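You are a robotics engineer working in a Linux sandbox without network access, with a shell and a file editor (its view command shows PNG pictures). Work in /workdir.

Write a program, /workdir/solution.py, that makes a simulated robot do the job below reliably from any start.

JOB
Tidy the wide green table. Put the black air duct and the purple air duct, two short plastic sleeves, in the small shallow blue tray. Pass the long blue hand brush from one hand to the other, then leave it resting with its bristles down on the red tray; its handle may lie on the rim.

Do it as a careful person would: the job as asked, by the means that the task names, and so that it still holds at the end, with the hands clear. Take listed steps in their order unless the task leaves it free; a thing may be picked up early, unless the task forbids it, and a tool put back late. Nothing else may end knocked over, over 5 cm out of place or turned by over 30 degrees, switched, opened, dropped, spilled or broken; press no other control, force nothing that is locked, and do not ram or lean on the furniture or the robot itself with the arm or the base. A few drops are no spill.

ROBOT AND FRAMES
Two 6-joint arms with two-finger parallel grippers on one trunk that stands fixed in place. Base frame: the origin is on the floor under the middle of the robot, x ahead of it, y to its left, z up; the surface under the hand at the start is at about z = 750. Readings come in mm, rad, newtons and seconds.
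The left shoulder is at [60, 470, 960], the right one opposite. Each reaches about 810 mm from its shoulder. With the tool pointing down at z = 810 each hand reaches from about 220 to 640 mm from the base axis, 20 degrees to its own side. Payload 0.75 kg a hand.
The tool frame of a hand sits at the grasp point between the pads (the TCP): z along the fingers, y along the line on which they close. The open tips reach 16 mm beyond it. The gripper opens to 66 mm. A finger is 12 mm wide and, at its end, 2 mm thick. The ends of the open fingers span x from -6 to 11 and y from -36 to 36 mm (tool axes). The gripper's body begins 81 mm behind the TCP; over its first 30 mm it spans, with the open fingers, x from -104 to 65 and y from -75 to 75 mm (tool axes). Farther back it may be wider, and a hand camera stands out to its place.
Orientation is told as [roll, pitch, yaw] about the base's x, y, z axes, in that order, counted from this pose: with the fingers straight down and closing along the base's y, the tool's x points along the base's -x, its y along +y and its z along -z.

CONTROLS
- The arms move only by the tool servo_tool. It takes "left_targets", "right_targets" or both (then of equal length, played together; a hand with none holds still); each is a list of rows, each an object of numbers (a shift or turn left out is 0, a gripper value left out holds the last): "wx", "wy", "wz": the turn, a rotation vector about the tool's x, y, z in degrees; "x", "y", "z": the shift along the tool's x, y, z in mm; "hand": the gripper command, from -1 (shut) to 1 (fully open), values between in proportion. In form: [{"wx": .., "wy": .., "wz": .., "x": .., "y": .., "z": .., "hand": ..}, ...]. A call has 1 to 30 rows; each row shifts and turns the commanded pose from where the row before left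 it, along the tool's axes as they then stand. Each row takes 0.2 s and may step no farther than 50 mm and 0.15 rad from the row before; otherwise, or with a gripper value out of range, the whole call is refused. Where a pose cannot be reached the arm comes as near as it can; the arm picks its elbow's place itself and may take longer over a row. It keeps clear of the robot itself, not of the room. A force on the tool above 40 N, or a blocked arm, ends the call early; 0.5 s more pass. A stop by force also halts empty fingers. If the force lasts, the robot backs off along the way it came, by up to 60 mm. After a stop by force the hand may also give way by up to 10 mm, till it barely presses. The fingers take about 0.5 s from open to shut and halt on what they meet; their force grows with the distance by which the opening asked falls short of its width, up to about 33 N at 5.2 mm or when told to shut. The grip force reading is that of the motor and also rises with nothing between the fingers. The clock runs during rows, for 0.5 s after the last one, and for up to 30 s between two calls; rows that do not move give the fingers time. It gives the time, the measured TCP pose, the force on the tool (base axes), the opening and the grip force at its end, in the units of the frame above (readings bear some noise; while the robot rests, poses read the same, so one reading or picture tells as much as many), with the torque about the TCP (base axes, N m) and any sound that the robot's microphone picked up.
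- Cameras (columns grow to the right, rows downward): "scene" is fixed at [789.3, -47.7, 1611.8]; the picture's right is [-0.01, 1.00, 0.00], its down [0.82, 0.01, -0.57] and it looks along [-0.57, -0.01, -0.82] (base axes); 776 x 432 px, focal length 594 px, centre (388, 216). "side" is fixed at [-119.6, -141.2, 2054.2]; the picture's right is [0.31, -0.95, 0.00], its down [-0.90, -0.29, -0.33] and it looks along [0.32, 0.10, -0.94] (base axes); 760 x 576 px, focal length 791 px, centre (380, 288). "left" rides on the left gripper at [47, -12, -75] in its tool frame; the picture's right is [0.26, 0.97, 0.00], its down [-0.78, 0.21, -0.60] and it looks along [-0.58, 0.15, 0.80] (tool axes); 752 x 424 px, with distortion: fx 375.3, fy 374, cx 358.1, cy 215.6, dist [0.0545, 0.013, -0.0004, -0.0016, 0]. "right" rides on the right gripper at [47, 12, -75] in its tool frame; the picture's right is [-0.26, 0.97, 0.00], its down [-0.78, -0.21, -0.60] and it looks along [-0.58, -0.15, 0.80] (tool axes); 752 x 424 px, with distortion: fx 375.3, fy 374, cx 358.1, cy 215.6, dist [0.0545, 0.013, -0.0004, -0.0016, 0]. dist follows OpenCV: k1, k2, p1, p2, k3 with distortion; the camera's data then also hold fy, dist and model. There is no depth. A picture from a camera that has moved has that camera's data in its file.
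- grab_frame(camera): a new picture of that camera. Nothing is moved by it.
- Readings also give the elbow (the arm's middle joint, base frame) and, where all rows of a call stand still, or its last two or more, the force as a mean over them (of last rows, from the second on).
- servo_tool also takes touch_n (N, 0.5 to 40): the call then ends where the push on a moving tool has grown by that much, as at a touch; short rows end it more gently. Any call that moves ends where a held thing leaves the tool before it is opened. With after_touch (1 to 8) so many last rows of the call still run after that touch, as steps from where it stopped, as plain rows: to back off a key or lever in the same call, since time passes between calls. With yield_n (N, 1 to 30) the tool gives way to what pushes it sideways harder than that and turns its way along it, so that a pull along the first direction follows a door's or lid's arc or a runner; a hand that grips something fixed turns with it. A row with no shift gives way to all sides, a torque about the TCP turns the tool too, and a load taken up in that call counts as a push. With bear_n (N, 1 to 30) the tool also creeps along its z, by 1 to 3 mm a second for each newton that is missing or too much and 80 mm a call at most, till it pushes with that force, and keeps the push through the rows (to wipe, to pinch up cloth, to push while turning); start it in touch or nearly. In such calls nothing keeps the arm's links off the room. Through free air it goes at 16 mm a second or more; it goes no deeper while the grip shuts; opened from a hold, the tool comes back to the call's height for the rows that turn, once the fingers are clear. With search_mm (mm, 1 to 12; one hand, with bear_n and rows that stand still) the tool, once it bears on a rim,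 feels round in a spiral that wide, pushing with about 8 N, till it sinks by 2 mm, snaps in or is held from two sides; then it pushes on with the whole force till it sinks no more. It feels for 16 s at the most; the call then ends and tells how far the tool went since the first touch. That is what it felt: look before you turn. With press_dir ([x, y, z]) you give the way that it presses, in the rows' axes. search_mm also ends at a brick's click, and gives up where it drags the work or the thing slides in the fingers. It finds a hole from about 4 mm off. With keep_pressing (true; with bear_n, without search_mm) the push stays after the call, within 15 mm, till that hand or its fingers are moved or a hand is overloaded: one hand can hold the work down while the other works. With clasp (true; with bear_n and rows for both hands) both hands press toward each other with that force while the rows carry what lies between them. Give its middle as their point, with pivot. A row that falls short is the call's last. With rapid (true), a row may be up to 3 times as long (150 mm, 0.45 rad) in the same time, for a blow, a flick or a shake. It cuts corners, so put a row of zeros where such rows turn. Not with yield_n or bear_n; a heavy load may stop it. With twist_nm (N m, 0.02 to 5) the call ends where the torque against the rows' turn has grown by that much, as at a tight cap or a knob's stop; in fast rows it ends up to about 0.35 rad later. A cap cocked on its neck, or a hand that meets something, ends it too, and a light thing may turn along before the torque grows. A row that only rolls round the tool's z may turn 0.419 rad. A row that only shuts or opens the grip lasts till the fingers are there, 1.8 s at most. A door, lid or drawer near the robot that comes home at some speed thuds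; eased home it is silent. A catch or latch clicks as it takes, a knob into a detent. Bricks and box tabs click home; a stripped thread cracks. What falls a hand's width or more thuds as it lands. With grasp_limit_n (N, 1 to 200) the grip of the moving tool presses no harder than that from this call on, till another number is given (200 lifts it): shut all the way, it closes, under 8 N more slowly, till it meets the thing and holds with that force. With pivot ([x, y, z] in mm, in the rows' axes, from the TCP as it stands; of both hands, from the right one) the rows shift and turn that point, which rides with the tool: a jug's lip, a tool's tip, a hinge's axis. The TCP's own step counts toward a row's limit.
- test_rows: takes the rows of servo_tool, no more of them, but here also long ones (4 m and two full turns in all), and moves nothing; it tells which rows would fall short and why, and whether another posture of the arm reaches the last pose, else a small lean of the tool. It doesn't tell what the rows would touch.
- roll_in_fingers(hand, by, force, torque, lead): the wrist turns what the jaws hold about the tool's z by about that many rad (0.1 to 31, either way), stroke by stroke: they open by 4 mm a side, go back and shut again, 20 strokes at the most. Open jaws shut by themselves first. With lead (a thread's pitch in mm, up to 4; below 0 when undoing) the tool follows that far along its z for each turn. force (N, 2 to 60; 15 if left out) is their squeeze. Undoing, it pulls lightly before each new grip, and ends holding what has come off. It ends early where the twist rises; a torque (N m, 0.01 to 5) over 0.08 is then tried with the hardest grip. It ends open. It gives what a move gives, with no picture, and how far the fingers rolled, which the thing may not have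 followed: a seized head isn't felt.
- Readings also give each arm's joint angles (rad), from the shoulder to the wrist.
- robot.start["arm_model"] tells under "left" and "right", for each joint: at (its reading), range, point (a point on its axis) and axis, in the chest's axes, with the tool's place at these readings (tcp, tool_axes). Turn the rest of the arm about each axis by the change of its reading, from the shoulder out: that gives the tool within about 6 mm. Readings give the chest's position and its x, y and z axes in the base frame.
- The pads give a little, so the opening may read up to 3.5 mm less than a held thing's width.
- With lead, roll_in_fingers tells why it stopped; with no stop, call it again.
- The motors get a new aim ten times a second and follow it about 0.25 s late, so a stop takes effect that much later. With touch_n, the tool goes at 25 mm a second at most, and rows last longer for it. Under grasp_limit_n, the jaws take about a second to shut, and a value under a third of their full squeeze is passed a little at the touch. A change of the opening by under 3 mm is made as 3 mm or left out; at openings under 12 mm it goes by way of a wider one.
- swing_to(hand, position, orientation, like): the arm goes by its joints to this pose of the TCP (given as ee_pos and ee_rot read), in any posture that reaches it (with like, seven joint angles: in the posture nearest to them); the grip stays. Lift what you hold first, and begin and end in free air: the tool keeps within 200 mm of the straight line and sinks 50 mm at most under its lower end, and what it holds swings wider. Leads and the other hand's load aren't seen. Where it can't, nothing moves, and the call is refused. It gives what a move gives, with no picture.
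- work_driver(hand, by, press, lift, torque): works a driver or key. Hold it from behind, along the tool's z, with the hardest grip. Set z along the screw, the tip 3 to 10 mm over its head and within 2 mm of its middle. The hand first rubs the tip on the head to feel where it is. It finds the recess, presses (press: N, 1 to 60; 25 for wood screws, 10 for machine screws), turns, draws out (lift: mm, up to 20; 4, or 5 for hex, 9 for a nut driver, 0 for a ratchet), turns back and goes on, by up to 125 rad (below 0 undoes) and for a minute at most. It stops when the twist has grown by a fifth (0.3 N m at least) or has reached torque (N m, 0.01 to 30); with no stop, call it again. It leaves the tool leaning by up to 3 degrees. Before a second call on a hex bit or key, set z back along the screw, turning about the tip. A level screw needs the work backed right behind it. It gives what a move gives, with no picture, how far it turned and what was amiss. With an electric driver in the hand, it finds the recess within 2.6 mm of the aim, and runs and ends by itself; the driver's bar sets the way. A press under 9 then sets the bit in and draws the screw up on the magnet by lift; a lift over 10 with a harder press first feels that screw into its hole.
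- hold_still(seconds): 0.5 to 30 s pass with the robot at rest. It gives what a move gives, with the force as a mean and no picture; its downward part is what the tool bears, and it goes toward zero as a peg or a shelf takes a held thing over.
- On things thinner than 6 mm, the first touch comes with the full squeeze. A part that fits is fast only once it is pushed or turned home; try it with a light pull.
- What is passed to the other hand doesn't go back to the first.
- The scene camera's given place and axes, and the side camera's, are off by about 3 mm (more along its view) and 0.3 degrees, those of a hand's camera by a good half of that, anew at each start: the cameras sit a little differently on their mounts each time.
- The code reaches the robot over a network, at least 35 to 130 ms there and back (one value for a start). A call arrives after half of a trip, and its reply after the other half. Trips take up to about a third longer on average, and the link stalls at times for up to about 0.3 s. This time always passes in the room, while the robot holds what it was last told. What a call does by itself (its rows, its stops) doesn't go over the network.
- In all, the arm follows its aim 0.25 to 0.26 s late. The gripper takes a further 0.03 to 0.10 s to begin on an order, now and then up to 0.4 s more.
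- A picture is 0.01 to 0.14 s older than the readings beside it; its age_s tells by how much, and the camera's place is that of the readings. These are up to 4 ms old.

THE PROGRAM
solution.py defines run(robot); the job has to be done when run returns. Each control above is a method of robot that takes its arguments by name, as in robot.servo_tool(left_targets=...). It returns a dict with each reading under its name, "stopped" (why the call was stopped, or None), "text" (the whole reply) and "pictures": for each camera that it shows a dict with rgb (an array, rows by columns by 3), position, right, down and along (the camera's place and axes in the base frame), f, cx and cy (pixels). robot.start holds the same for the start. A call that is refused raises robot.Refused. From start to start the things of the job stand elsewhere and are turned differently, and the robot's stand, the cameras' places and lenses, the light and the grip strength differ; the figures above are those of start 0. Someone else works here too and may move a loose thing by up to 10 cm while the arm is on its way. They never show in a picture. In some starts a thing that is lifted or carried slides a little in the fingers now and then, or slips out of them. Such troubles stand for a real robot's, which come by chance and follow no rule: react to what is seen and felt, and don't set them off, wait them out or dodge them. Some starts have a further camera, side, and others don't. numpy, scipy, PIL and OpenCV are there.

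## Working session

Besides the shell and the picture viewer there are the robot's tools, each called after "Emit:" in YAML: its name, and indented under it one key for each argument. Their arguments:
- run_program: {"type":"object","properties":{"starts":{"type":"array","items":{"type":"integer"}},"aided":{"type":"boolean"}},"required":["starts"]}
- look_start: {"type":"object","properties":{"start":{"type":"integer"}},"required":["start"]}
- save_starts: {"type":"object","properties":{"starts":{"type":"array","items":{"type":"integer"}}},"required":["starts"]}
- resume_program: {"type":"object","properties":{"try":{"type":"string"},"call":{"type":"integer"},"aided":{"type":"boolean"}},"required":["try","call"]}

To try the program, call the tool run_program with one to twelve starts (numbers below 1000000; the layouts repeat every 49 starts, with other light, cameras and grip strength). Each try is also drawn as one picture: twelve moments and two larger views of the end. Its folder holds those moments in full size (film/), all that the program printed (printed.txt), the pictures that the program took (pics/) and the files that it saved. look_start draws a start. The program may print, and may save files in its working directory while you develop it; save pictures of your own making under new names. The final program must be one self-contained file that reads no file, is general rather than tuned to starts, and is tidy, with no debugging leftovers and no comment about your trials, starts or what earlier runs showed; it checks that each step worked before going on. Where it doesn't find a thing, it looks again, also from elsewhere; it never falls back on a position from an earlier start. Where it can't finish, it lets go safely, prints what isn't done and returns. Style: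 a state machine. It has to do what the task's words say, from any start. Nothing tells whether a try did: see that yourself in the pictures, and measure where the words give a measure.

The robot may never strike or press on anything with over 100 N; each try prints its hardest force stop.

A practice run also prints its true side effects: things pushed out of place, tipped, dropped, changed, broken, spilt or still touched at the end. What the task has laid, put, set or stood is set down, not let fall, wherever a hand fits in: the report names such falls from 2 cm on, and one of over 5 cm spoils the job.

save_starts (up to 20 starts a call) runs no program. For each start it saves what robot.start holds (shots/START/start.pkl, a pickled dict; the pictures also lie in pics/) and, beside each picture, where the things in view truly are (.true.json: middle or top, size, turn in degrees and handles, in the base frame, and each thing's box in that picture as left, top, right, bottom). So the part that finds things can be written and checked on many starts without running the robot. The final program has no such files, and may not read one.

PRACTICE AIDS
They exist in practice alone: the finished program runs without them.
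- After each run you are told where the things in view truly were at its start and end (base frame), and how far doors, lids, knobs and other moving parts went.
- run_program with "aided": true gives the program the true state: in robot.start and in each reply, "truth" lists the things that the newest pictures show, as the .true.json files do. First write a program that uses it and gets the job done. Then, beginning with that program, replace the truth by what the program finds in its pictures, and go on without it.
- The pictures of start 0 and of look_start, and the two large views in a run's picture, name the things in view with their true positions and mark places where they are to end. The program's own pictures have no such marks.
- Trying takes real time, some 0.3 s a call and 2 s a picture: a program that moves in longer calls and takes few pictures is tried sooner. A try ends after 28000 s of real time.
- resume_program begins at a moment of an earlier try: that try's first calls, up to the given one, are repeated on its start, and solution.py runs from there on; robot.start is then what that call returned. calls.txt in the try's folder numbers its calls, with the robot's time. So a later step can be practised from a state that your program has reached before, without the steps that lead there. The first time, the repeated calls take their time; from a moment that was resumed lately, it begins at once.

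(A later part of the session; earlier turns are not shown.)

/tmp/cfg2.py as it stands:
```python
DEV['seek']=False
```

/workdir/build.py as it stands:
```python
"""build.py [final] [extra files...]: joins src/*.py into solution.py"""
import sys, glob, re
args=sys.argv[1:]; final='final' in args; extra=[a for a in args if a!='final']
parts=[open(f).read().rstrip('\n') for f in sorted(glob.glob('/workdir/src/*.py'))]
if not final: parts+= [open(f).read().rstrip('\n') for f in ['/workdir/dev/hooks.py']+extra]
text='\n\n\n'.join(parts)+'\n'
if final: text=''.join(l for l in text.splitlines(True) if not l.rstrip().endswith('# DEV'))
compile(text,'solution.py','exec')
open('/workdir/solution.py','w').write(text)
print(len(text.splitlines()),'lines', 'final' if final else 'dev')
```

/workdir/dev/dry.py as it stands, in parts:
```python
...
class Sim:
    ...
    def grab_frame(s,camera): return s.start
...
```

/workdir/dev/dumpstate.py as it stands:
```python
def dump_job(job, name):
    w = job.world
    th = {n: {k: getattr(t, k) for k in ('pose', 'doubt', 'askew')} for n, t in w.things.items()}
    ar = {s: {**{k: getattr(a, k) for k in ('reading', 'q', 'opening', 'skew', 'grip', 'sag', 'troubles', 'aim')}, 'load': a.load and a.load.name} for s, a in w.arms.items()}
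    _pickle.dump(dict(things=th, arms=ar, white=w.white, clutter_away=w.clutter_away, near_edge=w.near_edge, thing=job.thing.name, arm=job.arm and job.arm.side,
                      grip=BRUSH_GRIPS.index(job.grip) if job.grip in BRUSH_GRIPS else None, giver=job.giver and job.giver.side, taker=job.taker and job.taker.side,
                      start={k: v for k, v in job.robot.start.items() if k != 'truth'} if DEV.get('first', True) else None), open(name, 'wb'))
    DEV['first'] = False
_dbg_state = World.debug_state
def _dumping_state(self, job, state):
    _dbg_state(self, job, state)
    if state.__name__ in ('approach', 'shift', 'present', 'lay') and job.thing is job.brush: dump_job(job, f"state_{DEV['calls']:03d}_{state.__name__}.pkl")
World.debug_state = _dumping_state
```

```bash
cd /workdir && cat src/45_world.py src/50_plans.py
```

```text
# ------------------------------------------------------------------ what is known of the table

def loose(shift, angle):
    """The spread of a pose that may be off in every way."""
    return np.diag([shift] * 3 + [angle] * 3)


RIGID = loose(1e-3, 1e-5)


def at_rest(thing, T, shift, angle):
    """The spread of a thing that rests at T: on something level, unless it lies askew."""
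    if not thing.askew:
        return np.diag([shift, shift, 0.3, 1e-3, 1e-3, angle if thing.period else 1e-4])
    turns = T[:3, :3].T * np.array([[angle], [angle], [angle if thing.period else 1e-4]])
    return block_diag(np.diag([shift, shift, shift / 3]), turns)


def in_fingers(hand, T, shift, angle):
    """The spread of a held thing at T: it may slide and pivot between the pads, and be off in every way."""
    x, y, z = hand[:3, :3].T
    pivot = np.r_[np.cross(y, T[:3, 3] - hand[:3, 3]), y]
    return np.vstack([loose(shift, angle), np.r_[5 * x, 0, 0, 0], np.r_[5 * z, 0, 0, 0], 0.14 * pivot])


def distance(A, B):
    return np.linalg.norm(A[:2, 3] - B[:2, 3])


def gap(points, bodies):
    """The least distance between the points and the bodies, up to 40 mm; below zero they overlap."""
    low, high = points.min(axis=0), points.max(axis=0)
    least = 40.0
    for solid, T, _ in bodies:
        corners = carry(T, solid.corners)
        near_low, near_high = corners.min(axis=0) - max(least, 0), corners.max(axis=0) + max(least, 0)
        if (near_low < high).all() and (low < near_high).all():
            near = points[((near_low < points) & (points < near_high)).all(axis=1)]
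            least = solid.depth(carry(inverse(T), near)).min(initial=least)
    return least


def room_to_rise(points, bodies, way=UP):
    return min(gap(points + height * way, bodies) for height in (10, 20, 35, 55, 80))


def overhung(points, bodies):
    """Tells whether the points would come too near to one of the bodies if they rose straight up."""
    return room_to_rise(points, bodies) < min(gap(points, bodies), 7) - 1.5


class World:
    """The things' poses and the arms, kept up to date from the pictures and the readings."""

    def __init__(self, robot):
        self.robot = robot
        self.things = make_things()
        self.arms = {side: Arm(robot, side, self.note) for side in ("left", "right")}
        self.fixed = [c for c in ("scene", "side") if c in robot.start["pictures"]]
        self.camera_poses = {}
        self.last_views = {}        # of the fixed cameras
        self.cells = np.stack(np.meshgrid(np.arange(*WORK_AREA[:2], 8.0), np.arange(*WORK_AREA[2:], 8.0),
                                          [TABLE_Z + 20], indexing="ij"), -1)[:, :, 0]
        self.white = np.zeros(self.cells.shape[:2], np.uint8)
        self.charted = np.zeros(self.white.size, bool)   # the cells that a fixed camera has shown
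        self.clutter_away = np.full(self.white.shape, 100.0, np.float32)
        self.changes = 0            # how often a thing has been found elsewhere than it was
        self.near_edge = math.inf   # the table is known to reach this near to the robot

    def note(self, reply):
        for arm in self.arms.values():
            arm.update(reply)

    def other(self, arm):
        return next(a for a in self.arms.values() if a is not arm)

    def holder(self, thing):
        return next((arm for arm in self.arms.values() if arm.load is thing), None)

    def resting(self):
        return [t for t in self.things.values() if t.pose is not None and not self.holder(t)]

    def in_the_way(self, thing=None):
        """The bodies of the resting things but this one."""
        return [(s, t.pose, 1.0) for t in self.resting() if t is not thing for s in t.obstacle]

    def obstacles(self, but=None):
        return self.in_the_way(but) + [(PLATFORM, np.eye(4), 0.0)]

    def around(self, arm):
        """All that this arm has to keep clear of, the other arm and its load included."""
        other = self.other(arm)
        load = [(s, other.pose @ other.grip, 0.0) for s in other.load.obstacle] if other.load else []
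        return self.obstacles() + other.bodies(0.0) + load

    def support(self, points):
        """The height of the table or the tray under each point."""
        height = np.full(len(points), TABLE_Z)
        for tray in self.resting():
            if tray.size:
                inset = tray.inset(points)
                height += np.where(inset > TRAY_RIM, TRAY_FLOOR, tray.size[2]) * (inset > 0)
        return height

    def note_clutter(self, view, fixed):
        """Marks where this picture shows the white parts that are no business of the job.

        A hand's camera only fills in what the fixed ones miss, and only from above: glare looks white, too.
        """
        cells = self.cells.reshape(-1, 3)
        at = view.project(cells)
        known = view.inside(at)
        if not fixed:
            known &= ~self.charted & (unit(view.pose[:3, 3] - cells)[:, 2] > 0.5)
        known[known] = ~view.blocked(cells[known], self.in_the_way())
        self.charted |= known & fixed
        if known.any():
            self.white.reshape(-1)[known] = sample(view.maps["white"], at[known]) > 0.5
        solid = cv2.morphologyEx(self.white, cv2.MORPH_OPEN, np.ones((2, 2), np.uint8))
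        self.clutter_away = 8.0 * np.minimum(cv2.distanceTransform(1 - solid, cv2.DIST_L2, 3), 12) - 4

    def clutter_gap(self, points):
        at = np.clip((points[:, :2] - self.cells[0, 0, :2]) / 8, 0, np.array(self.white.shape) - 1)
        return np.maximum(sample(self.clutter_away, at[:, ::-1]), points[:, 2] - TABLE_Z - CLUTTER_HEIGHT).min()

    def view(self, camera):
        picture = self.robot.grab_frame(camera=camera)["pictures"][camera]
        view = View(picture)
        view.standing = [(PLATFORM, np.eye(4), 0.0)]
        for arm in self.arms.values():
            if arm.side == camera:
                arm.see_at(view.pose @ inverse(arm.camera))
                view.pose = arm.pose @ arm.camera
                view.riding = [(s, inverse(arm.camera) @ T, 1.5) for s, T in hand_bodies(arm.opening, with_palm=False)]
            else:
                view.standing += arm.bodies(4.0)
        view.pose = self.camera_poses.get(camera, view.pose)
        return view

    def loads(self, but=None):
        """The bodies of the held things but this one."""
        return [(s, arm.pose @ arm.grip, 4.0) for arm in self.arms.values()
                if arm.load and arm.load is not but for s in arm.load.obstacle]

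    def refine(self, view, thing, T, reaches, spread):
        """Fits one thing to a picture, from the pose T on."""
        guess = Guess(thing, T, spread)
        guess.hiders = self.in_the_way(thing) + self.loads(thing)
        jiggle(view, guess)
        fit(view, [guess], RIGID, reaches)
        return guess

    def match_brush(self, views, point, starts):
        """Fits the brush, however it lies about a point, to all these pictures at once: its pose and its score."""
        brush, tray = self.things["brush"], self.things["blue tray"]
        lookalikes = [] if tray.pose is None else [(s, tray.pose, 6.0) for s in tray.shape.solids]
        return match_brush([Silhouette(v, point, self.in_the_way(brush), lookalikes) for v in views], starts)

    def ways_to_lie(self, view, thing, T):
        """The poses in which a thing may lie if it shows about where it would at T, each with a spread and a score."""
        if not thing.askew:
            return [(T, at_rest(thing, T, 12.0, 0.12), 1.0)]
        point = standing(*T[:2, 3], yaw_of(T), TABLE_Z + thing.top)
        starts = [point @ pose(-attitude @ thing.middle * (0, 1, 1), attitude) for attitude in thing.attitudes]
        if thing.name == "brush":
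            T, score = self.match_brush([view] + [w for w in thing.witnesses if w is not view], point[:3, 3], starts)
            return [(T, at_rest(thing, T, 3.0, 0.03), score / 200)]
        depth = np.r_[unit(view.pose[:3, 3] - point[:3, 3]) * thing.top / 2, 0, 0, 0]
        return [(T, np.vstack([at_rest(thing, T, 12.0, 0.2), depth]), 1.0) for T in starts]

    def seek(self, view, thing):
        """Seeks a thing all over a picture: its pose and how surely it is there, or None."""
        places = search(view, thing, self.in_the_way(thing) + self.loads(thing))
        if thing.askew and thing.pose is not None:
            places.append((standing(*carry(thing.pose, thing.middle * (0, 0, 1))[:2], yaw_of(thing.pose)), 0.7))
        best = None
        for place, score in places:
            for T, spread, credit in self.ways_to_lie(view, thing, place):
                guess = self.refine(view, thing, T, (10, 6, 4, 3), spread)
                merit = score ** (0.3 if thing.askew else 1) * credit * (0.1 + guess.closeness)
                merit *= min(1.0, 2 * guess.in_view / guess.whole)
                if thing.pose is not None:
                    merit /= 1 + (distance(guess.pose, thing.pose) / 120) ** 2
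                self.debug_seek(thing, place, merit, guess)  # DEV
                shunned = any(distance(guess.pose, wrong) < 25 for wrong in thing.not_at)
                if guess.confirmed() and score * guess.share > 0.2 and not shunned and (not best or merit > best[1]):
                    best = guess.pose, merit
        return best

    def find_near(self, view, thing):
        """Where a picture shows a thing: near where it was, or else anywhere; None where it doesn't."""
        if thing.pose is not None:
            guess = self.refine(view, thing, thing.pose, (16, 10, 6, 4, 3), at_rest(thing, thing.pose, 12.0, 0.06))
            if guess.confirmed() and guess.share > 0.72:
                return guess.pose
            if thing.size and guess.in_view < 0.4 * guess.whole:
                return None
        found = self.seek(view, thing)
        return found and found[0]

    def track(self, view, holder, shift, angle):
        """Finds how a thing now sits in the fingers; tells whether the picture shows it there."""
        thing, T = holder.load, holder.pose @ holder.grip
        guess = self.refine(view, thing, T, (16, 10, 6, 4, 3), in_fingers(holder.pose, T, shift, angle))
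        if guess.confirmed():
            holder.grip = inverse(holder.pose) @ guess.pose
        thing.pose = holder.pose @ holder.grip
        return guess

    def relocate(self, thing, T):
        """Notes that a thing has been moved, and with a tray what lies in it."""
        if thing.pose is not None and T is not None:
            if offset(T, thing.pose, 80) < 9 and not thing.askew:
                return
            for inner in self.resting() if thing.size else ():
                if not inner.size and thing.inset(carry(inner.pose, inner.middle)) > 0:
                    turned = wrap(yaw_of(T) - yaw_of(thing.pose), math.pi)
                    inner.pose = standing(*T[:2, 3], turned) @ shifted(inner.pose, -thing.pose[:3, 3])
        thing.pose, thing.doubt = T, ROUGH
        self.changes += 1

    def find_again(self, views, thing):
        """Where the fixed cameras show a thing; its last pose where they can't tell, None where it is gone."""
        gone = thing.pose is None
        if not gone:
            spread = at_rest(thing, thing.pose, 10.0, 0.06)
            checks = [self.refine(view, thing, thing.pose, (5, 3, 3), spread) for view in views]
            best = max(checks, key=lambda g: g.seen * g.confirmed())
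            if best.confirmed() and not (thing.period and best.doubtful()):
                return thing.pose if thing.askew and offset(best.pose, thing.pose, 80) < 15 else best.pose
            gone = not best.confirmed() and any(g.refuted() for g in checks)
            if not (gone or thing.period and any(g.doubtful() for g in checks)):
                return thing.pose
        thing.witnesses = views if thing.askew else []
        found = [s for s in (self.seek(view, thing) for view in views) if s]
        return max(found, key=lambda s: s[1])[0] if found else None if gone else thing.pose

    def calibrate(self):
        """Fits the fixed cameras' last pictures to where the hands' cameras have since shown the things to be."""
        for camera, view in self.last_views.items():
            guesses = [Guess(t, t.pose, at_rest(t, t.pose, t.doubt / 2, t.doubt / 300))
                       for t in self.resting() if not t.askew]
            align(view, guesses, 0.015)
            fit(view, guesses, loose(4.0, 0.005), (8, 6, 4, 3))
            if sum(g.confirmed() for g in guesses) >= 2 and not any(g.doubtful() and g.whole > 80 for g in guesses):
                self.camera_poses[camera] = view.pose
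            self.debug(view, guesses + [Guess(t, t.pose, RIGID) for t in self.resting() if t.askew], None, camera)  # DEV

    def survey(self, things, forget=True):
        """Checks these things with the fixed cameras, and seeks those that are not where they were."""
        self.calibrate()
        views = self.last_views = {camera: self.view(camera) for camera in self.fixed}
        for thing in things:
            if self.holder(thing):
                self.track(views["scene"], self.holder(thing), 2.0, 0.02)
                self.debug(views["scene"], [DEV["tracked"]], None, "held")  # DEV
                continue
            T = self.find_again(list(views.values()), thing)
            if T is not thing.pose and (forget or T is not None):
                self.relocate(thing, T)
        for view in views.values():
            self.note_clutter(view, fixed=True)

    def bearings(self, arm):
        """A new picture of a hand's camera, with that camera and the resting things fitted to it."""
        widest, play = (0.05, loose(4.0, 0.02)) if arm.skew_known else (0.17, loose(9.0, 0.05))
        for last_try in (False, True):
            view = self.view(arm.side)
            expected, changes = view.pose, self.changes
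            guesses = {t: Guess(t, t.pose, at_rest(t, t.pose, t.doubt, t.doubt / 150))
                       for t in self.resting() if not t.askew}
            askew = [(s, t.pose, 4.0) for t in self.resting() if t.askew for s in t.obstacle]
            for guess in guesses.values():
                guess.hiders = self.loads() + askew
            align(view, list(guesses.values()), widest)
            for thing, guess in guesses.items():
                if thing.doubt > SURE:
                    jiggle(view, guess)
            fit(view, list(guesses.values()), play, (16, 12, 8, 5, 3))
            jumped = arm.skew_known and offset(view.pose, expected, 150) > 14
            suspects = [t for t, g in guesses.items() if g.doubtful() or jumped and g.in_view]
            if suspects and not last_try:
                self.debug(view, list(guesses.values()), arm, "suspect")  # DEV
                self.survey(suspects, forget=False)
            if self.changes == changes:
                break
        if not any(g.confirmed() for g in guesses.values()):
            view.pose = expected
        return view, guesses, expected, play
< truncated lines 290-405 >
...rn short_of(room, 9, 2.5) + short_of(world.clutter_gap(points), 10, 8)


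def duct_grips(duct):
    """Grips across the sleeve, from above, however the duct lies."""
    axis, back = duct.pose[:3, 2], duct.pose[:3, :3].T
    yaws = math.atan2(axis[1], axis[0]) + np.radians(np.arange(-180, 180, 15))
    for yaw, lean in product(yaws, (-20, 0, 10, 20, 30, 40, 48)):
        axes = tool_axes(yaw, math.radians(lean))
        if abs(axes[:, 1] @ axis) < 0.2:
            yield Grip((0, 0, 13 + 3.5 * axis[2]), back @ axes, 8.0, DUCT_WIDTH, (lean / 25) ** 2 + (lean < 0))


def head_grips():
    """Each hand takes one end of the brush and leans away from the other.

    The head's flat sides hold it the better, the nearer to its balance point.
    """
    grips = []
    for end, inward, places, leans in (("front", 0.0, (-112, -95, -75, -55), range(0, 61, 10)),
                                       ("rear", math.pi, (5, -15, -35), (0, 11, 22))):
        for x, lean, roll in product(places, leans, (np.eye(3), HALF_TURN)):
            cost = ((x - BRUSH_BALANCE) / 48) ** 4 + ((lean - 15) / 30) ** 2
            axes = tool_axes(inward, math.radians(lean)) @ roll
            grips.append(Grip((x, 0, 52), axes, 13.0, HEAD_WIDTH, cost, 0.06 + abs(x - BRUSH_BALANCE) / 900, end))
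    return grips


def handle_grips(places, tilts, depth):
    """Grips at these (x, lean) on the handle, from above or tilted to a side; the pads roll it onto its flats."""
    grips = []
    for (x, lean), tilt in product(places, {sign * tilt for tilt in tilts for sign in (-1, 1)}):
        square = 90 * round(tilt / 90)
        axes = turn((math.radians(square), 0, 0)) @ tool_axes(math.pi, math.radians(lean))
        grips.append(Grip(handle_axis(x), axes, depth, NECK_WIDTH, 4 + abs(tilt) / 5, 0.16, "rear",
                          math.radians(tilt - square)))
    return grips


NECK_PLACES = ((40, 30), (48, 38), (54, 43))   # in these grips the handle's end bears against the hand
NECK_GRIPS = handle_grips(NECK_PLACES, (0, 15, 26), 13.0)
BRUSH_GRIPS = head_grips() + NECK_GRIPS + handle_grips(NECK_PLACES, (62, 75, 88), 8.0)
TAKING_GRIPS = [g for g in BRUSH_GRIPS if abs(g.pose[2, 1]) < 0.01]
PULLING_GRIPS = handle_grips(product((75, 95, 115), (0, 20)), (0, 12), 5.0)


def fetch_opening(world, thing, place, grip):
    """The cost of reaching round a thing, and the opening that leaves most room inside and outside the fingers."""
    def cost(opening):
        points = hand_points(opening)
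        return crowding(world, np.vstack([carry(T, points - (0, 0, back)) for back in (0, 20, STAND_OFF + 6)]), thing)

    T, bodies = place @ grip.pose, world.obstacles(thing)
    way_out = 12.0 * overhung(carry(T, hand_points(grip.width)), bodies)
    if (grip.pose != grip.held).any():
        way_out += short_of(gap(carry(T @ inverse(grip.held), thing.points), bodies), 0, 3)
    sides = (10.5, 8.5, 6.5) if thing.name == "brush" else (10.5, 7, 4.5, 3)   # a touch would tip the brush over
    openings = [min(grip.width + 2 * side, FULL_OPENING) for side in sides]
    return cheapest([(way_out + short_of((o - grip.width) / 2, 10, 2.5), o) for o in openings], cost)


def carrying_grips(thing):
    return BRUSH_GRIPS if thing.name == "brush" else list(duct_grips(thing))


def plan_fetch(world, arm, thing, place, grips, least, further_cost, limit):
    """The cost and the best of these grips on a thing at a place; least is a floor under their further cost."""
    def further(grip):
        cost = fetch_opening(world, thing, place, grip)[0] - least(grip)
        return cost + (further_cost(grip) if cost < math.inf else 0)

    options = [(g.cost + arm.strain(place @ g.pose), g) for g in grips]
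    return cheapest([(cost + least(g), g) for cost, g in options if cost < limit], further, limit)


def wrist_turned(arm, T):
    """The cost of a wrist that is turned far from its middle."""
    q = arm.link.solve(arm.as_read(T))
    return (q[5] / 1.3) ** 2 + (q[3] / 0.8) ** 2


def plan_duct_fetch(world, arm, duct, limit):
    """The cost and the grip with which this hand picks a duct up."""
    def turned(grip):
        return wrist_turned(arm, duct.pose @ grip.pose)

    return plan_fetch(world, arm, duct, duct.pose, duct_grips(duct), turned, turned, limit)


def plan_place(world, arm, thing, held, width, places, further_cost):
    """The cheapest of these places for a thing, held with the tool at this pose in its frame."""
    costs, poses = (np.array(column) for column in zip(*places))
    points = hand_points(width + 10)

    def further(T):
        cost = arm.twist(T @ held)
        cost += further_cost(T) if cost < math.inf else 0
        return cost + (crowding(world, carry(T @ held, points), thing) if cost < math.inf else 0)

    return cheapest(zip(costs + arm.stretch(poses @ held), poses), further)


def attitudes_to_set_down(thing, lay):
    """How a thing may be set down, with a cost each: upright, or a duct also inverted or as it lay."""
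    return [(0.0, np.eye(3))] + [(4.0, UPSIDE_DOWN), (10.0, lay[:3, :3])] * (not thing.period)


def plan_stow(world, arm, alone):
    """Where the held duct is to stand in the tray; while it is alone there, it leaves room for the other."""
    tray, duct, held = world.things["blue tray"], arm.load, inverse(arm.grip)
    others = [(s, t.pose, 0.0) for t in world.resting() if t is not tray for s in t.obstacle]
    places = [(cost + (abs(along) - 33) ** 2 / 40,
               duct.set_on(tray.pose @ standing(along, 0, yaw, TRAY_FLOOR), attitude))
              for along in ((-33, 33) if alone else (-42, -33, -24, 24, 33, 42))
              for yaw in np.radians(np.arange(0, 360, 15))
              for cost, attitude in attitudes_to_set_down(duct, arm.pose @ arm.grip)]

    def further(T):
        room = gap(carry(T, duct.points), others)
        return math.inf if room < 1 else short_of(room, 12, 3) + wrist_turned(arm, T @ held)

    return plan_place(world, arm, duct, held, DUCT_WIDTH, places, further)[1]


def brush_rests():
    """The poses, in the red tray's frame, in which the bristles stand on its floor and the handle lies on its rim.

    To keep the fingertips off the rim, the brush may also be let slide down its last few millimetres.
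    """
    inner = np.array(RED_TRAY[:2]) / 2 - TRAY_RIM
    head = box(HEAD_FRONT, HEAD_REAR, -HEAD_HALF_WIDTH, HEAD_HALF_WIDTH, 0, 0)
    toe = np.array([HEAD_FRONT + 4, 0, 0])
    rests, yaws = [], np.radians(np.arange(-30, 31, 7.5))
    for yaw, across, front in product(yaws, range(-45, 46, 15), (-97, -88, -75, -60, -50)):
        start = np.array([front, across, TRAY_FLOOR])
        to_rim = min((np.sign(d) * side - p) / d for d, side, p in zip(heading(yaw), inner, start) if abs(d) > 1e-6)
        crossing = to_rim + toe[0]
        rise = RED_TRAY[2] - TRAY_FLOOR - (handle_axis(crossing)[2] - HANDLE_RADIUS - 0.5)
        T = pose(start, turn(UP * yaw) @ turn((0, -rise / to_rim, 0))) @ pose(-toe)
        room = (inner - np.abs(carry(T, head)[:, :2])).min()
        square = abs((start + to_rim * heading(yaw))[1]) < inner[1] - 22
        if room > 11 and square and 36 < crossing < 100:
            cost = short_of(room, 22, 6) + (np.linalg.norm(T[:2, 3]) / 60) ** 2 + (yaw / 0.5) ** 2
            rests += [(cost + 0.7 * over, pose(over * UP, axes) @ T)
                      for over, axes in product((0, 9), (np.eye(3), HALF_TURN))]
    return rests


BRUSH_RESTS = brush_rests()


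def plan_rest(world, arm, held, width):
    """The cost and the pose of the best rest for the brush, held with the tool at this pose in its frame."""
    tray, brush = world.things["red tray"], world.things["brush"]
    return plan_place(world, arm, brush, held, width, [(cost, tray.pose @ T) for cost, T in BRUSH_RESTS],
                      lambda T: short_of(world.clutter_gap(carry(T, brush.points)), 15, 8))


def laying_costs(world, arm):
    """Tells for a grip what it would cost this hand to lay the brush down with it."""
    return cache(lambda grip: plan_rest(world, arm, grip.held, grip.width)[0] + 6 * (grip.width == NECK_WIDTH))


def hands_apart(giving, taking):
    """The cost of the two hands being near each other, at these poses in the brush's frame."""
    if abs(giving[0, 3] - taking[0, 3]) < 50:
        return math.inf
    room = gap(carry(taking, hand_points(HEAD_WIDTH + 22)),
               [(s, giving @ T, 0.0) for s, T in hand_bodies(HEAD_WIDTH + 22)])
    return math.inf if room < 15 else short_of(room, 35, 10)


def plan_meeting(world, holds):
    """The cost and the pose of the brush where two hands meet; holds tells the tool's pose on it for each arm."""
    tray = world.things["red tray"].pose
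    left, right = (holds[world.arms[side]] for side in ("left", "right"))
    toward_left = math.pi / 2 if left[0, 3] > right[0, 3] else -math.pi / 2
    steps = np.array(list(product((-60, -30, 0, 30), (-80, -40, 0, 40, 80), (-0.3, 0, 0.3))))
    poses = np.array([standing(tray[0, 3] - 35 + x, tray[1, 3] + 150 + y, toward_left + yaw, MEETING_Z)
                      for x, y, yaw in steps])
    costs = ((steps / (50, 70, 0.4)) ** 2).sum(1) + sum(arm.stretch(poses @ G) for arm, G in holds.items())

    def further(T):
        cost = sum(arm.twist(T @ G @ pose((0, 0, -back))) / 2 for arm, G in holds.items() for back in (0, 70))
        hands = np.vstack([carry(T @ G, hand_points(FULL_OPENING)) for G in holds.values()])
        return cost + (crowding(world, hands, world.things["brush"]) if cost < math.inf else 0)

    return cheapest(zip(costs, poses), further, 30.0)


def plan_taking(world, giver, held, laying, limit=MOST_COST):
    """The cost and the grip for the hand that takes the brush from the giver's tool at this pose on it."""
    def further(grip):
        cost = laying(grip)
        cost += hands_apart(held, grip.pose) if cost < limit else 0
        return cost + (plan_meeting(world, {giver: held, world.other(giver): grip.pose})[0] if cost < limit else 0)

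    return cheapest([(g.cost, g) for g in TAKING_GRIPS if (g.end == "rear") == (g.pose[0, 3] > held[0, 3])],
                    further, limit)


def plan_brush_fetch(world, giver, brush, limit):
    """The cost and the grip with which this hand picks the brush up for the other to take over and lay down."""
    laying = laying_costs(world, world.other(giver))
    least = {end: cheapest([(g.cost, g) for g in TAKING_GRIPS if g.end != end], laying, limit)[0]
             for end in ("front", "rear")}
    return plan_fetch(world, giver, brush, brush.pose, BRUSH_GRIPS, lambda grip: least[grip.end],
                      lambda grip: plan_taking(world, giver, grip.held, laying, limit)[0], limit)


def plan_brush_refetch(world, arm, brush, limit):
    """The cost and the grip with which this hand picks the brush up to lay it down itself."""
    return plan_fetch(world, arm, brush, brush.pose, BRUSH_GRIPS, no_cost, laying_costs(world, arm), limit)


def handiest_grip(world, arm, passed):
    """The cost and the grip with which this hand best goes on with the brush, wherever that lies."""
    laying = laying_costs(world, arm if passed else world.other(arm))
    return cheapest([(g.cost, g) for g in TAKING_GRIPS],
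                    laying if passed else lambda grip: plan_taking(world, arm, grip.held, laying)[0])


def room_on_table(world, thing, T, near_edge):
    """The room round a thing that stands at T; none where that is too far beyond the table's known edge."""
    points = carry(T, thing.points)
    if points[points[:, 2] < TABLE_Z + 5, 0].min() < near_edge - 20:
        return 0.0
    return min(gap(points, world.obstacles(thing)), world.clutter_gap(points))


def free_spots(world, thing, lay, sequels):
    """Places on the bare table, between the arms, with room all round for the thing; each with a cost.

    That includes the cheapest of the sequels, which are (cost, arm, grip) for picking it up again.
    """
    places = []
    for x, y, yaw in product(range(230, 500, 30), range(-110, 200, 30), np.radians(np.arange(0, 360, 30))):
        for cost, attitude in attitudes_to_set_down(thing, lay):
            T = thing.set_on(standing(x, y, yaw), attitude)
            room = room_on_table(world, thing, T, world.near_edge)
            if room > 10:
                cost += min((c + arm.strain(T @ grip.pose) for c, arm, grip in sequels), default=0)
                places.append((cost + short_of(room, 40, 8) + ((x - 330) / 150) ** 2 + (y / 100) ** 2, T))
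    return sorted(places, key=lambda place: place[0])[:150]


def pulled_spots(world, arm, brush, lay):
    """Places to which the brush, which lies so, may be pulled lengthwise; each with the cost of taking its neck."""
    start, places = standing(*carry(lay, handle_axis(0))[:2], yaw_of(lay)), []
    for pull in (50, 90, 130, 170, 210):
        for yaw in (0, -0.07, 0.07, -0.14, 0.14):
            T = start @ standing(HEAD_FRONT + pull, 0, yaw, 0) @ pose((-HEAD_FRONT, 0, 0))
            room = room_on_table(world, brush, T, min(world.near_edge, start[0, 3] - 5))
            if room > 1:
                cost = plan_fetch(world, arm, brush, T, NECK_GRIPS, no_cost, no_cost, MOST_COST)[0]
                places.append((cost + short_of(room, 8, 3) + pull / 100, T))
            elif not yaw:
                return places
    return places


def plan_spot(world, arm, thing, held, width, spots):
    """The cost and the pose of the best of these spots for a thing, held with the tool at this pose in its frame."""
    return plan_place(world, arm, thing, held, width, spots, no_cost) if spots else (math.inf, None)


def plan_shift(world, arm, thing, grips, spots, limit):
    """The cost and the best of these grips for this hand to move a thing to one of these spots."""
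    least = min((cost for cost, _ in spots), default=math.inf)
    return plan_fetch(world, arm, thing, thing.pose, grips, lambda _: least,
                      lambda grip: plan_spot(world, arm, thing, grip.held, grip.width, spots)[0], limit)


def plan_view(world, arm, poses, points):
    """The cost and the pose of a hand, turned as one of these poses and back from it, that has the points in view."""
    bodies, points = world.around(arm), points[::max(len(points) // 40, 1)]
    views = [((aside / 60) ** 2 + ((back - 110) / 50) ** 2, T @ pose((aside, 0, -back)))
             for T, aside, back in product(poses, range(-60, 61, 20), (70, 100, 130))]
    return cheapest([(cost + 6 * (1 - arm.shows(V, points)), V) for cost, V in views],
                    lambda V: arm.strain(V) / 3 + short_of(gap(arm.points(V), bodies), 30, 5), 200.0)


def plan_lookout(world, arm, points, height):
    """The cost and the pose of a hand that looks down on the points from about this height over them."""
    above = points.mean(axis=0) + UP * (height - 110)
    poses = [pose(above, tool_axes(yaw, lean))
             for yaw, lean in product(np.radians(np.arange(-90, 91, 30)), (-0.3, 0.1, 0.5))]
    return plan_view(world, arm, poses, points)
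```

```bash
cd /workdir && export OMP_NUM_THREADS=1 OPENBLAS_NUM_THREADS=1 && python3 build.py /tmp/cfg2.py dev/dumpstate.py && wc -l solution.py && sed -n 1,200p dev/hooks.py
```

```text
2236 lines dev
2236 solution.py
import pickle as _pickle, time as _time, re as _re
np.set_printoptions(precision=1, suppress=True, linewidth=170)
DEV = dict(n=0, truth=None, calls=0, t=0.0, noside=False)
class Logged:
    def __init__(self, robot):
        self._r = robot; self.start = robot.start; self.Refused = robot.Refused
        DEV['truth'] = robot.start.get('truth')
        if DEV['noside']: self.start['pictures'].pop('side', None)
    def __getattr__(self, name):
        f = getattr(self._r, name)
        def call(**kw):
            r = f(**kw); DEV['calls'] += 1
            if r.get('truth'):
                DEV['truth'] = tr = r['truth']
                for t in (tr.get('things', []) if isinstance(tr, dict) else tr):
                    if t['name'].endswith('tray') and 'centre' in t:
                        old = DEV.setdefault(t['name'], t['centre'])
                        if np.abs(np.subtract(old, t['centre'])).max() > 4: log('TRAY', t['name'], I(np.subtract(t['centre'], old))); DEV[t['name']] = t['centre']
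            if 'time_s' in r: DEV['t'] = r['time_s']
            for l in r.get('text', '').split('\n'):
                if l.strip() and not _re.match(r'(taken|time_s|left_|right_|chest |(left|right) joints allow|truth|picture|.* camera)', l): log('NOTE', name, len(next(iter(kw.values()))) if name == 'servo_tool' else '', l[:260])
            if r.get('stopped'): log('STOP', name, r['stopped'], '|', r['text'][:300].replace('\n', ' / '))
            return r
        return call
def log(*a): print(f"[{DEV['calls']:3d} {DEV['t']:5.1f}]", *a, flush=True)
def true_of(name, T):
    tr = DEV['truth']
    if not tr: return None
    if isinstance(tr, dict): tr = tr.get('things', [])
    key = {'brush': 'hand brush', 'red tray': 'red reject tray', 'blue tray': 'blue tray'}.get(name, 'air duct')
    c = [t for t in tr if t['name'] == key and 'centre' in t]
    return min(c, key=lambda t: np.linalg.norm(np.array(t['centre']) - T[:3, 3])) if c else None
def I(v): return '[' + ','.join(f'{x:.0f}' for x in v) + ']'
def true_pitch(t):
    d = np.array(t['handles'][0]) - t['centre']
    return np.degrees(np.arctan2(d[2], np.hypot(d[0], d[1])) - np.arctan2(23.7, 84.5))
def tell(name, T):
    h = {'brush': 39, 'red tray': 35, 'blue tray': 14}.get(name, 13)
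    c = carry(T, (0, 0, h)); tilt = np.degrees(np.arccos(min(1, T[2, 2])))
    t = true_of(name, T)
    s = name.split()[0][:3] + ('k' if 'black' in name else '') + ('e' + I(c - t['centre']) if t else I(c))
    if name == 'brush':
        e = np.degrees(Rotation.from_matrix(T[:3, :3]).as_euler('xyz'))
        s += f"p{-e[1]:.0f}r{e[0]:.0f}"
        if t: s += f"(p{true_pitch(t):.0f}t{t['tilt']})"
    elif tilt > 1 or (t and t['tilt']): s += f"t{tilt:.0f}" + (f"({t['tilt']})" if t else '')
    return s
def _debug(self, view, guesses, arm=None, tag=''):
    DEV['n'] += 1
    im = view.rgb[:, :, ::-1].astype(np.uint8).copy()
    names = []
    for g in guesses:
        name = next((t.name for t in self.things.values() if t.shape is g.shape), '?')
        _, at, _, _ = view.outline(g.shape, g.pose, g.hiders + [b for o in guesses if o is not g for b in o.bodies()])
        for p in at: cv2.circle(im, tuple(np.round(p * 8).astype(int).tolist()), 10, (0, 255, 255) if g.confirmed() else (0, 0, 255), -1, cv2.LINE_AA, 3)
        if g.in_view or not g.whole: names.append(f"{tell(name, g.pose)}{g.seen}/{g.telling}{'' if g.confirmed() else '?'}")
    cv2.imwrite(f"dbg_{DEV['n']:03d}.jpg", im, [cv2.IMWRITE_JPEG_QUALITY, 80])
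    log(f"pic {DEV['n']} {tag}", *([arm.side[0] + I(arm.pose[:3, 3]) + 'sk' + I(arm.skew[:3]) + I(np.degrees(arm.skew[3:]))] if arm else []), *names)
World.debug = _debug
def _desc(g):
    if g is None: return 'None'
    z=g.pose[:3,2]
    if not g.end: return f"l{np.degrees(np.arccos(-z[2])):.0f}"
    fl='F' if g.pose[0,0]*(1 if g.end=='front' else -1)>0 else 'N'
    return f"{g.pose[0,3]:.0f}{g.end[0]}{np.degrees(np.arcsin(abs(z[0]))):.0f}{fl}"+(f"r{np.degrees(np.arctan2(z[1],-z[2])):.0f}" if abs(z[1])>.01 else '')
World.debug_plans = lambda self, plans: log('plans', *[f"{a.side}:{c:.1f} {_desc(g)};" for c, g, a in plans])
World.debug_route = lambda self, arm, r: log(f'route {arm.side} room {r[0]:.0f} from', I(r[1][:3, 3]), 'to', I(r[3][:3, 3]), len(r[2]))
World.debug_state = lambda self, job, state: log('==', state.__name__, job.thing and job.thing.name, job.arm and job.arm.side, _desc(job.grip), 'open', job.left.opening, job.right.opening)
_run = run
def run(robot):
    import io, contextlib, traceback
    with open('log.txt', 'w') as f:
        with contextlib.redirect_stdout(f):
            try: _run(Logged(robot))
            except Exception: print(traceback.format_exc())
    lines = open('log.txt').read().splitlines()
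    seq = [l.split('==')[1].split() for l in lines if '==' in l]
    print(' '.join(w[0][:4] + (f'({w[2][0]}{w[3]})' if w[0] in ('present', 'lay', 'shift', 'pull') else '') for w in seq if w[0] != 'choose'))
    print('\n'.join([l[:110] for l in lines if 'STOP' in l or 'MISS' in l or 'CLEAR' in l or 'TRAY' in l or 'SLID' in l][:8] + lines[-1:] if lines[-1] else lines[-8:]))
def _lag(self, lag, likely):
    if np.abs(lag - likely).max() > 0.012: log('lag', self.side, I(1000 * lag), I(1000 * likely), I(self.way))
Arm.debug_lag = _lag
def _seek(self, thing, place, score, g):
    if DEV.get('seek'): log('  seek', I(place[:3, 3]), f'm{score:.3f}', tell(thing.name, g.pose), 'z', I(10 * g.pose[:3, 2]), f'{g.seen}/{g.telling}/{g.in_view} c{g.closeness:.2f}')
World.debug_seek = _seek
_track = World.track
def _tracking(self, view, holder, *a):
    old = holder.grip; g = DEV['tracked'] = _track(self, view, holder, *a)
    d = step_between(inverse(old), inverse(holder.grip))
    if not holder.load.period: d[5] = 0
    if np.linalg.norm(d[:3]) > (14 if holder.load.period else 5) or np.linalg.norm(d[3:]) > 0.17: log('SLID', holder.load.name, I(d[:3]), I(np.degrees(d[3:])))
    return g
World.track = _tracking
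World.debug_clear = lambda self, arm, way, h: log('CLEAR', arm.side, I(way * h))
_world_seek = World.seek
def _dumping_seek(self, view, thing):
    if thing.askew and thing.period and DEV.get('dump'):
        def plain(v): return dict(v.__dict__, rgb=v.rgb.astype(np.uint8), maps=None, riding=[(s.corners, T, m) for s, T, m in v.riding], standing=[(s.corners, T, m) for s, T, m in v.standing])
        _pickle.dump(dict(view=plain(view), witnesses=[plain(w) for w in thing.witnesses if w is not view], poses={n: t.pose for n, t in self.things.items()},
                          truth=true_of('brush', np.eye(4))), open(f"seek_{DEV['calls']:03d}_{int(view.size[0])}.pkl", 'wb'))
    return _world_seek(self, view, thing)
World.seek = _dumping_seek
World.debug_miss = lambda self, arm, back, miss: miss > 3 and log('MISS', arm.side, back, f'{miss:.1f}')
```

Emit:
run_program:
  starts: [4001]
  aided: true

```text
start 4001: the program ran to its end; ended at 197 s after 133 calls; force stops 0; side effects: none; picture: runs/048_start4001/film.png
truly, at the start (base frame, mm): air duct middle [284.0, 70.0, 763.0], turned -14.0 degrees; blue tray middle [323.0, 171.0, 764.0], turned -172.0 degrees; air duct middle [327.0, -65.0, 763.0], turned -118.0 degrees; hand brush middle [212.0, -273.0, 789.0], turned 86.0 degrees; red reject tray middle [375.0, -250.0, 785.0], turned -90.0 degrees; trim ring middle [500.0, -358.0, 816.0], turned -90.0 degrees; air duct middle [500.0, -356.0, 799.0], turned -90.0 degrees; impeller middle [500.0, -356.0, 797.0], turned -90.0 degrees; fan power button middle [476.0, 145.0, 773.0], slid to -0.0 (shut 0.0, open 2.0); battery cell middle [495.0, 97.0, 768.0], turned -90.0 degrees; fan housing middle [495.0, 141.0, 774.0], turned -90.0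 degrees; cell spring middle [495.0, 63.0, 763.0], slid to 1.3 (shut 0.0, open 3.0); motor core middle [500.0, -353.0, 772.0], turned -90.0 degrees; fan power button middle [481.0, -406.0, 773.0], slid to -0.0 (shut 0.0, open 2.0); trim ring middle [595.0, -358.0, 816.0], turned -90.0 degrees; hand fan middle [500.0, -410.0, 774.0], turned -90.0 degrees
truly, at the end (base frame, mm): air duct middle [359.0, 175.0, 767.0], turned -21.0 degrees; blue tray middle [323.0, 170.0, 764.0], turned -171.0 degrees; air duct middle [292.0, 164.0, 767.0], turned -155.0 degrees; hand brush middle [361.0, -295.0, 803.0], turned 99.0 degrees; red reject tray middle [375.0, -250.0, 785.0], turned -90.0 degrees; trim ring middle [500.0, -358.0, 816.0], turned -90.0 degrees; air duct middle [500.0, -356.0, 799.0], turned -90.0 degrees; impeller middle [500.0, -356.0, 797.0], turned -90.0 degrees; fan power button middle [481.0, -406.0, 773.0], slid to -0.0 (shut 0.0, open 2.0); handle cover middle [500.0, -447.0, 781.0], turned -90.0 degrees; hand fan middle [500.0, -410.0, 774.0], turned -90.0 degrees; motor core middle [500.0, -353.0, 772.0], turned -90.0 degrees; handle cover middle [498.0, 286.0, 760.0], turned -6.0 degrees; handle cover middle [504.0, 288.0, 757.0], turned 7.0 degrees; handle cover middle [498.0, 288.0, 751.0], turned 4.0 degrees; handle cover middle [501.0, 286.0, 754.0], turned -3.0 degrees
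truly, parts that move: fan power button slides from 0 (shut) to 2 (open) mm: -0 at the start, -0 to -0 on the way, -0 at the end; cell spring slides from 0 (shut) to 3 (open) mm: 1.3 at the start, -0 to 1.3 on the way, 1.3 at the end; motor shaft turns from 0 (shut) to 360 (open) degrees: 0 at the start, 0 to 0 on the way, 0 at the end
surv insp appr pick stow veri appr pick stow veri appr pick pres(r41r30Nr-26) pres(r-114f50F) take lay(l-114f50F) veri chec
[ 88 139.1] SLID brush [-2,1,-4] [-0,11,0]
The job is done.
```

```bash
cd /workdir && cat > solution.py <<'EOF'
def run(robot):
    s = robot.start
    print(s.get("stopped"))
    print(s["text"][:2500])
    from PIL import Image
    for c in ("scene", "right", "side"):
        try:
            Image.fromarray(robot.grab_frame(camera=c)["pictures"][c]["rgb"]).save(f"probe_{c}.png")
        except Exception as e:
            print(c, e)
EOF
sed -n 76,90p runs/047_start4001/calls.txt; ls runs/047_start4001/pics | head -80 | tail -45
```

```text
76 126.0 s servo_tool
77 126.8 s servo_tool
78 126.9 s grab_frame
79 128.5 s grab_frame
80 128.6 s grab_frame
81 130.2 s servo_tool
82 131.7 s hold_still
83 132.7 s servo_tool
84 134.1 s servo_tool
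85 135.0 s servo_tool
86 137.5 s servo_tool
87 138.3 s grab_frame
88 138.4 s grab_frame
89 170.8 s servo_tool
90 170.8 s grab_frame
039_left.png
041_left.json
041_left.png
045_left.json
045_left.png
047_left.json
047_left.png
053_left.json
053_left.png
058_scene.json
058_scene.png
059_side.json
059_side.png
060_left.json
060_left.png
062_scene.json
062_scene.png
063_side.json
063_side.png
064_left.json
064_left.png
072_left.json
072_left.png
073_scene.json
073_scene.png
074_side.json
074_side.png
075_left.json
075_left.png
079_right.json
079_right.png
080_scene.json
080_scene.png
081_side.json
081_side.png
084_right.json
084_right.png
085_scene.json
085_scene.png
086_side.json
086_side.png
089_right.json
089_right.png
090_scene.json
090_scene.png
```

Emit:
resume_program:
  try: "047_start4001"
  call: 81
  aided: true

```text
start 4001: the program ran to its end; ended at 131 s after 3 calls; force stops 0; side effects: none; picture: runs/049_start4001/film.png
truly, at the start (base frame, mm): air duct middle [284.0, 70.0, 763.0], turned -14.0 degrees; blue tray middle [323.0, 171.0, 764.0], turned -172.0 degrees; air duct middle [327.0, -65.0, 763.0], turned -118.0 degrees; hand brush middle [212.0, -273.0, 789.0], turned 86.0 degrees; red reject tray middle [375.0, -250.0, 785.0], turned -90.0 degrees; trim ring middle [500.0, -358.0, 816.0], turned -90.0 degrees; air duct middle [500.0, -356.0, 799.0], turned -90.0 degrees; impeller middle [500.0, -356.0, 797.0], turned -90.0 degrees; fan power button middle [476.0, 145.0, 773.0], slid to -0.0 (shut 0.0, open 2.0); battery cell middle [495.0, 97.0, 768.0], turned -90.0 degrees; fan housing middle [495.0, 141.0, 774.0], turned -90.0 degrees; cell spring middle [495.0, 63.0, 763.0], slid to 1.3 (shut 0.0, open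 3.0); motor core middle [500.0, -353.0, 772.0], turned -90.0 degrees; fan power button middle [481.0, -406.0, 773.0], slid to -0.0 (shut 0.0, open 2.0); trim ring middle [595.0, -358.0, 816.0], turned -90.0 degrees; hand fan middle [500.0, -410.0, 774.0], turned -90.0 degrees
truly, at the end (base frame, mm): air duct middle [370.0, 172.0, 767.0], turned -2.0 degrees; blue tray middle [324.0, 170.0, 764.0], turned -171.0 degrees; air duct middle [292.0, 166.0, 767.0], turned -155.0 degrees; hand brush middle [212.0, -273.0, 789.0], turned 86.0 degrees; red reject tray middle [375.0, -250.0, 785.0], turned -90.0 degrees; trim ring middle [500.0, -358.0, 816.0], turned -90.0 degrees; air duct middle [500.0, -356.0, 799.0], turned -90.0 degrees; impeller middle [500.0, -356.0, 797.0], turned -90.0 degrees; handle cover middle [498.0, 286.0, 760.0], turned -6.0 degrees; handle cover middle [504.0, 288.0, 757.0], turned 7.0 degrees; handle cover middle [498.0, 288.0, 751.0], turned 4.0 degrees; handle cover middle [501.0, 286.0, 754.0], turned -3.0 degrees; hand fan middle [500.0, -410.0, 774.0], turned -90.0 degrees; handle cover middle [500.0, -447.0, 781.0], turned -90.0 degrees; motor lead middle [523.0, 211.0, 789.0]; battery cell middle [610.0, 419.0, 775.0], turned -119.0 degrees
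truly, parts that move: fan power button slides from 0 (shut) to 2 (open) mm: -0 at the start, -0 to -0 on the way, -0 at the end; cell spring slides from 0 (shut) to 3 (open) mm: 1.3 at the start, 1.3 to 1.3 on the way, 1.3 at the end; motor shaft turns from 0 (shut) to 360 (open) degrees: 0 at the start, 0 to 0 on the way, 0 at the end
None
time_s: 130.2
left_ee_pos: [337.5, 406.6, 978.6]
left_ee_rot: [0.003, 0.024, -0.246]
left_ft_force: [-4.0, 0.9, -1.4]
left_torque: [-0.06, -0.14, 0.01]
left_grip_width: 57.7
left_finger_force: 0.0
left_joint angles: [0.227, -0.187, 0.0, 2.054, -0.003, 1.3, -0.021]
left_elbow: [63.1, 469.0, 1266.0]
right_ee_pos: [209.4, -317.4, 817.4]
right_ee_rot: [0.539, -0.419, 1.187]
right_ft_force: [5.2, -0.4, 6.7]
right_torque: [0.13, 0.33, 0.21]
right_grip_width: 37.0
right_finger_force: 0.1
right_joint angles: [0.223, 0.145, 0.0, 2.578, 0.838, 0.894, -1.778]
right_elbow: [159.9, -447.0, 1248.1]
right hand out of reach, approached as far as the arm can: row 3 (row 3: the arm would meet the robot's body; short by 5.0 mm and 0.0 rad)
right joints allow a turn about the tool's z of: [3.316, -1.222]
chest position: [-0.2, 0.3, 960.0]
chest axes: [[1.0, 0.0, 0.0], [0.0, 1.0, 0.0], [0.0, 0.0, 1.0]]
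```

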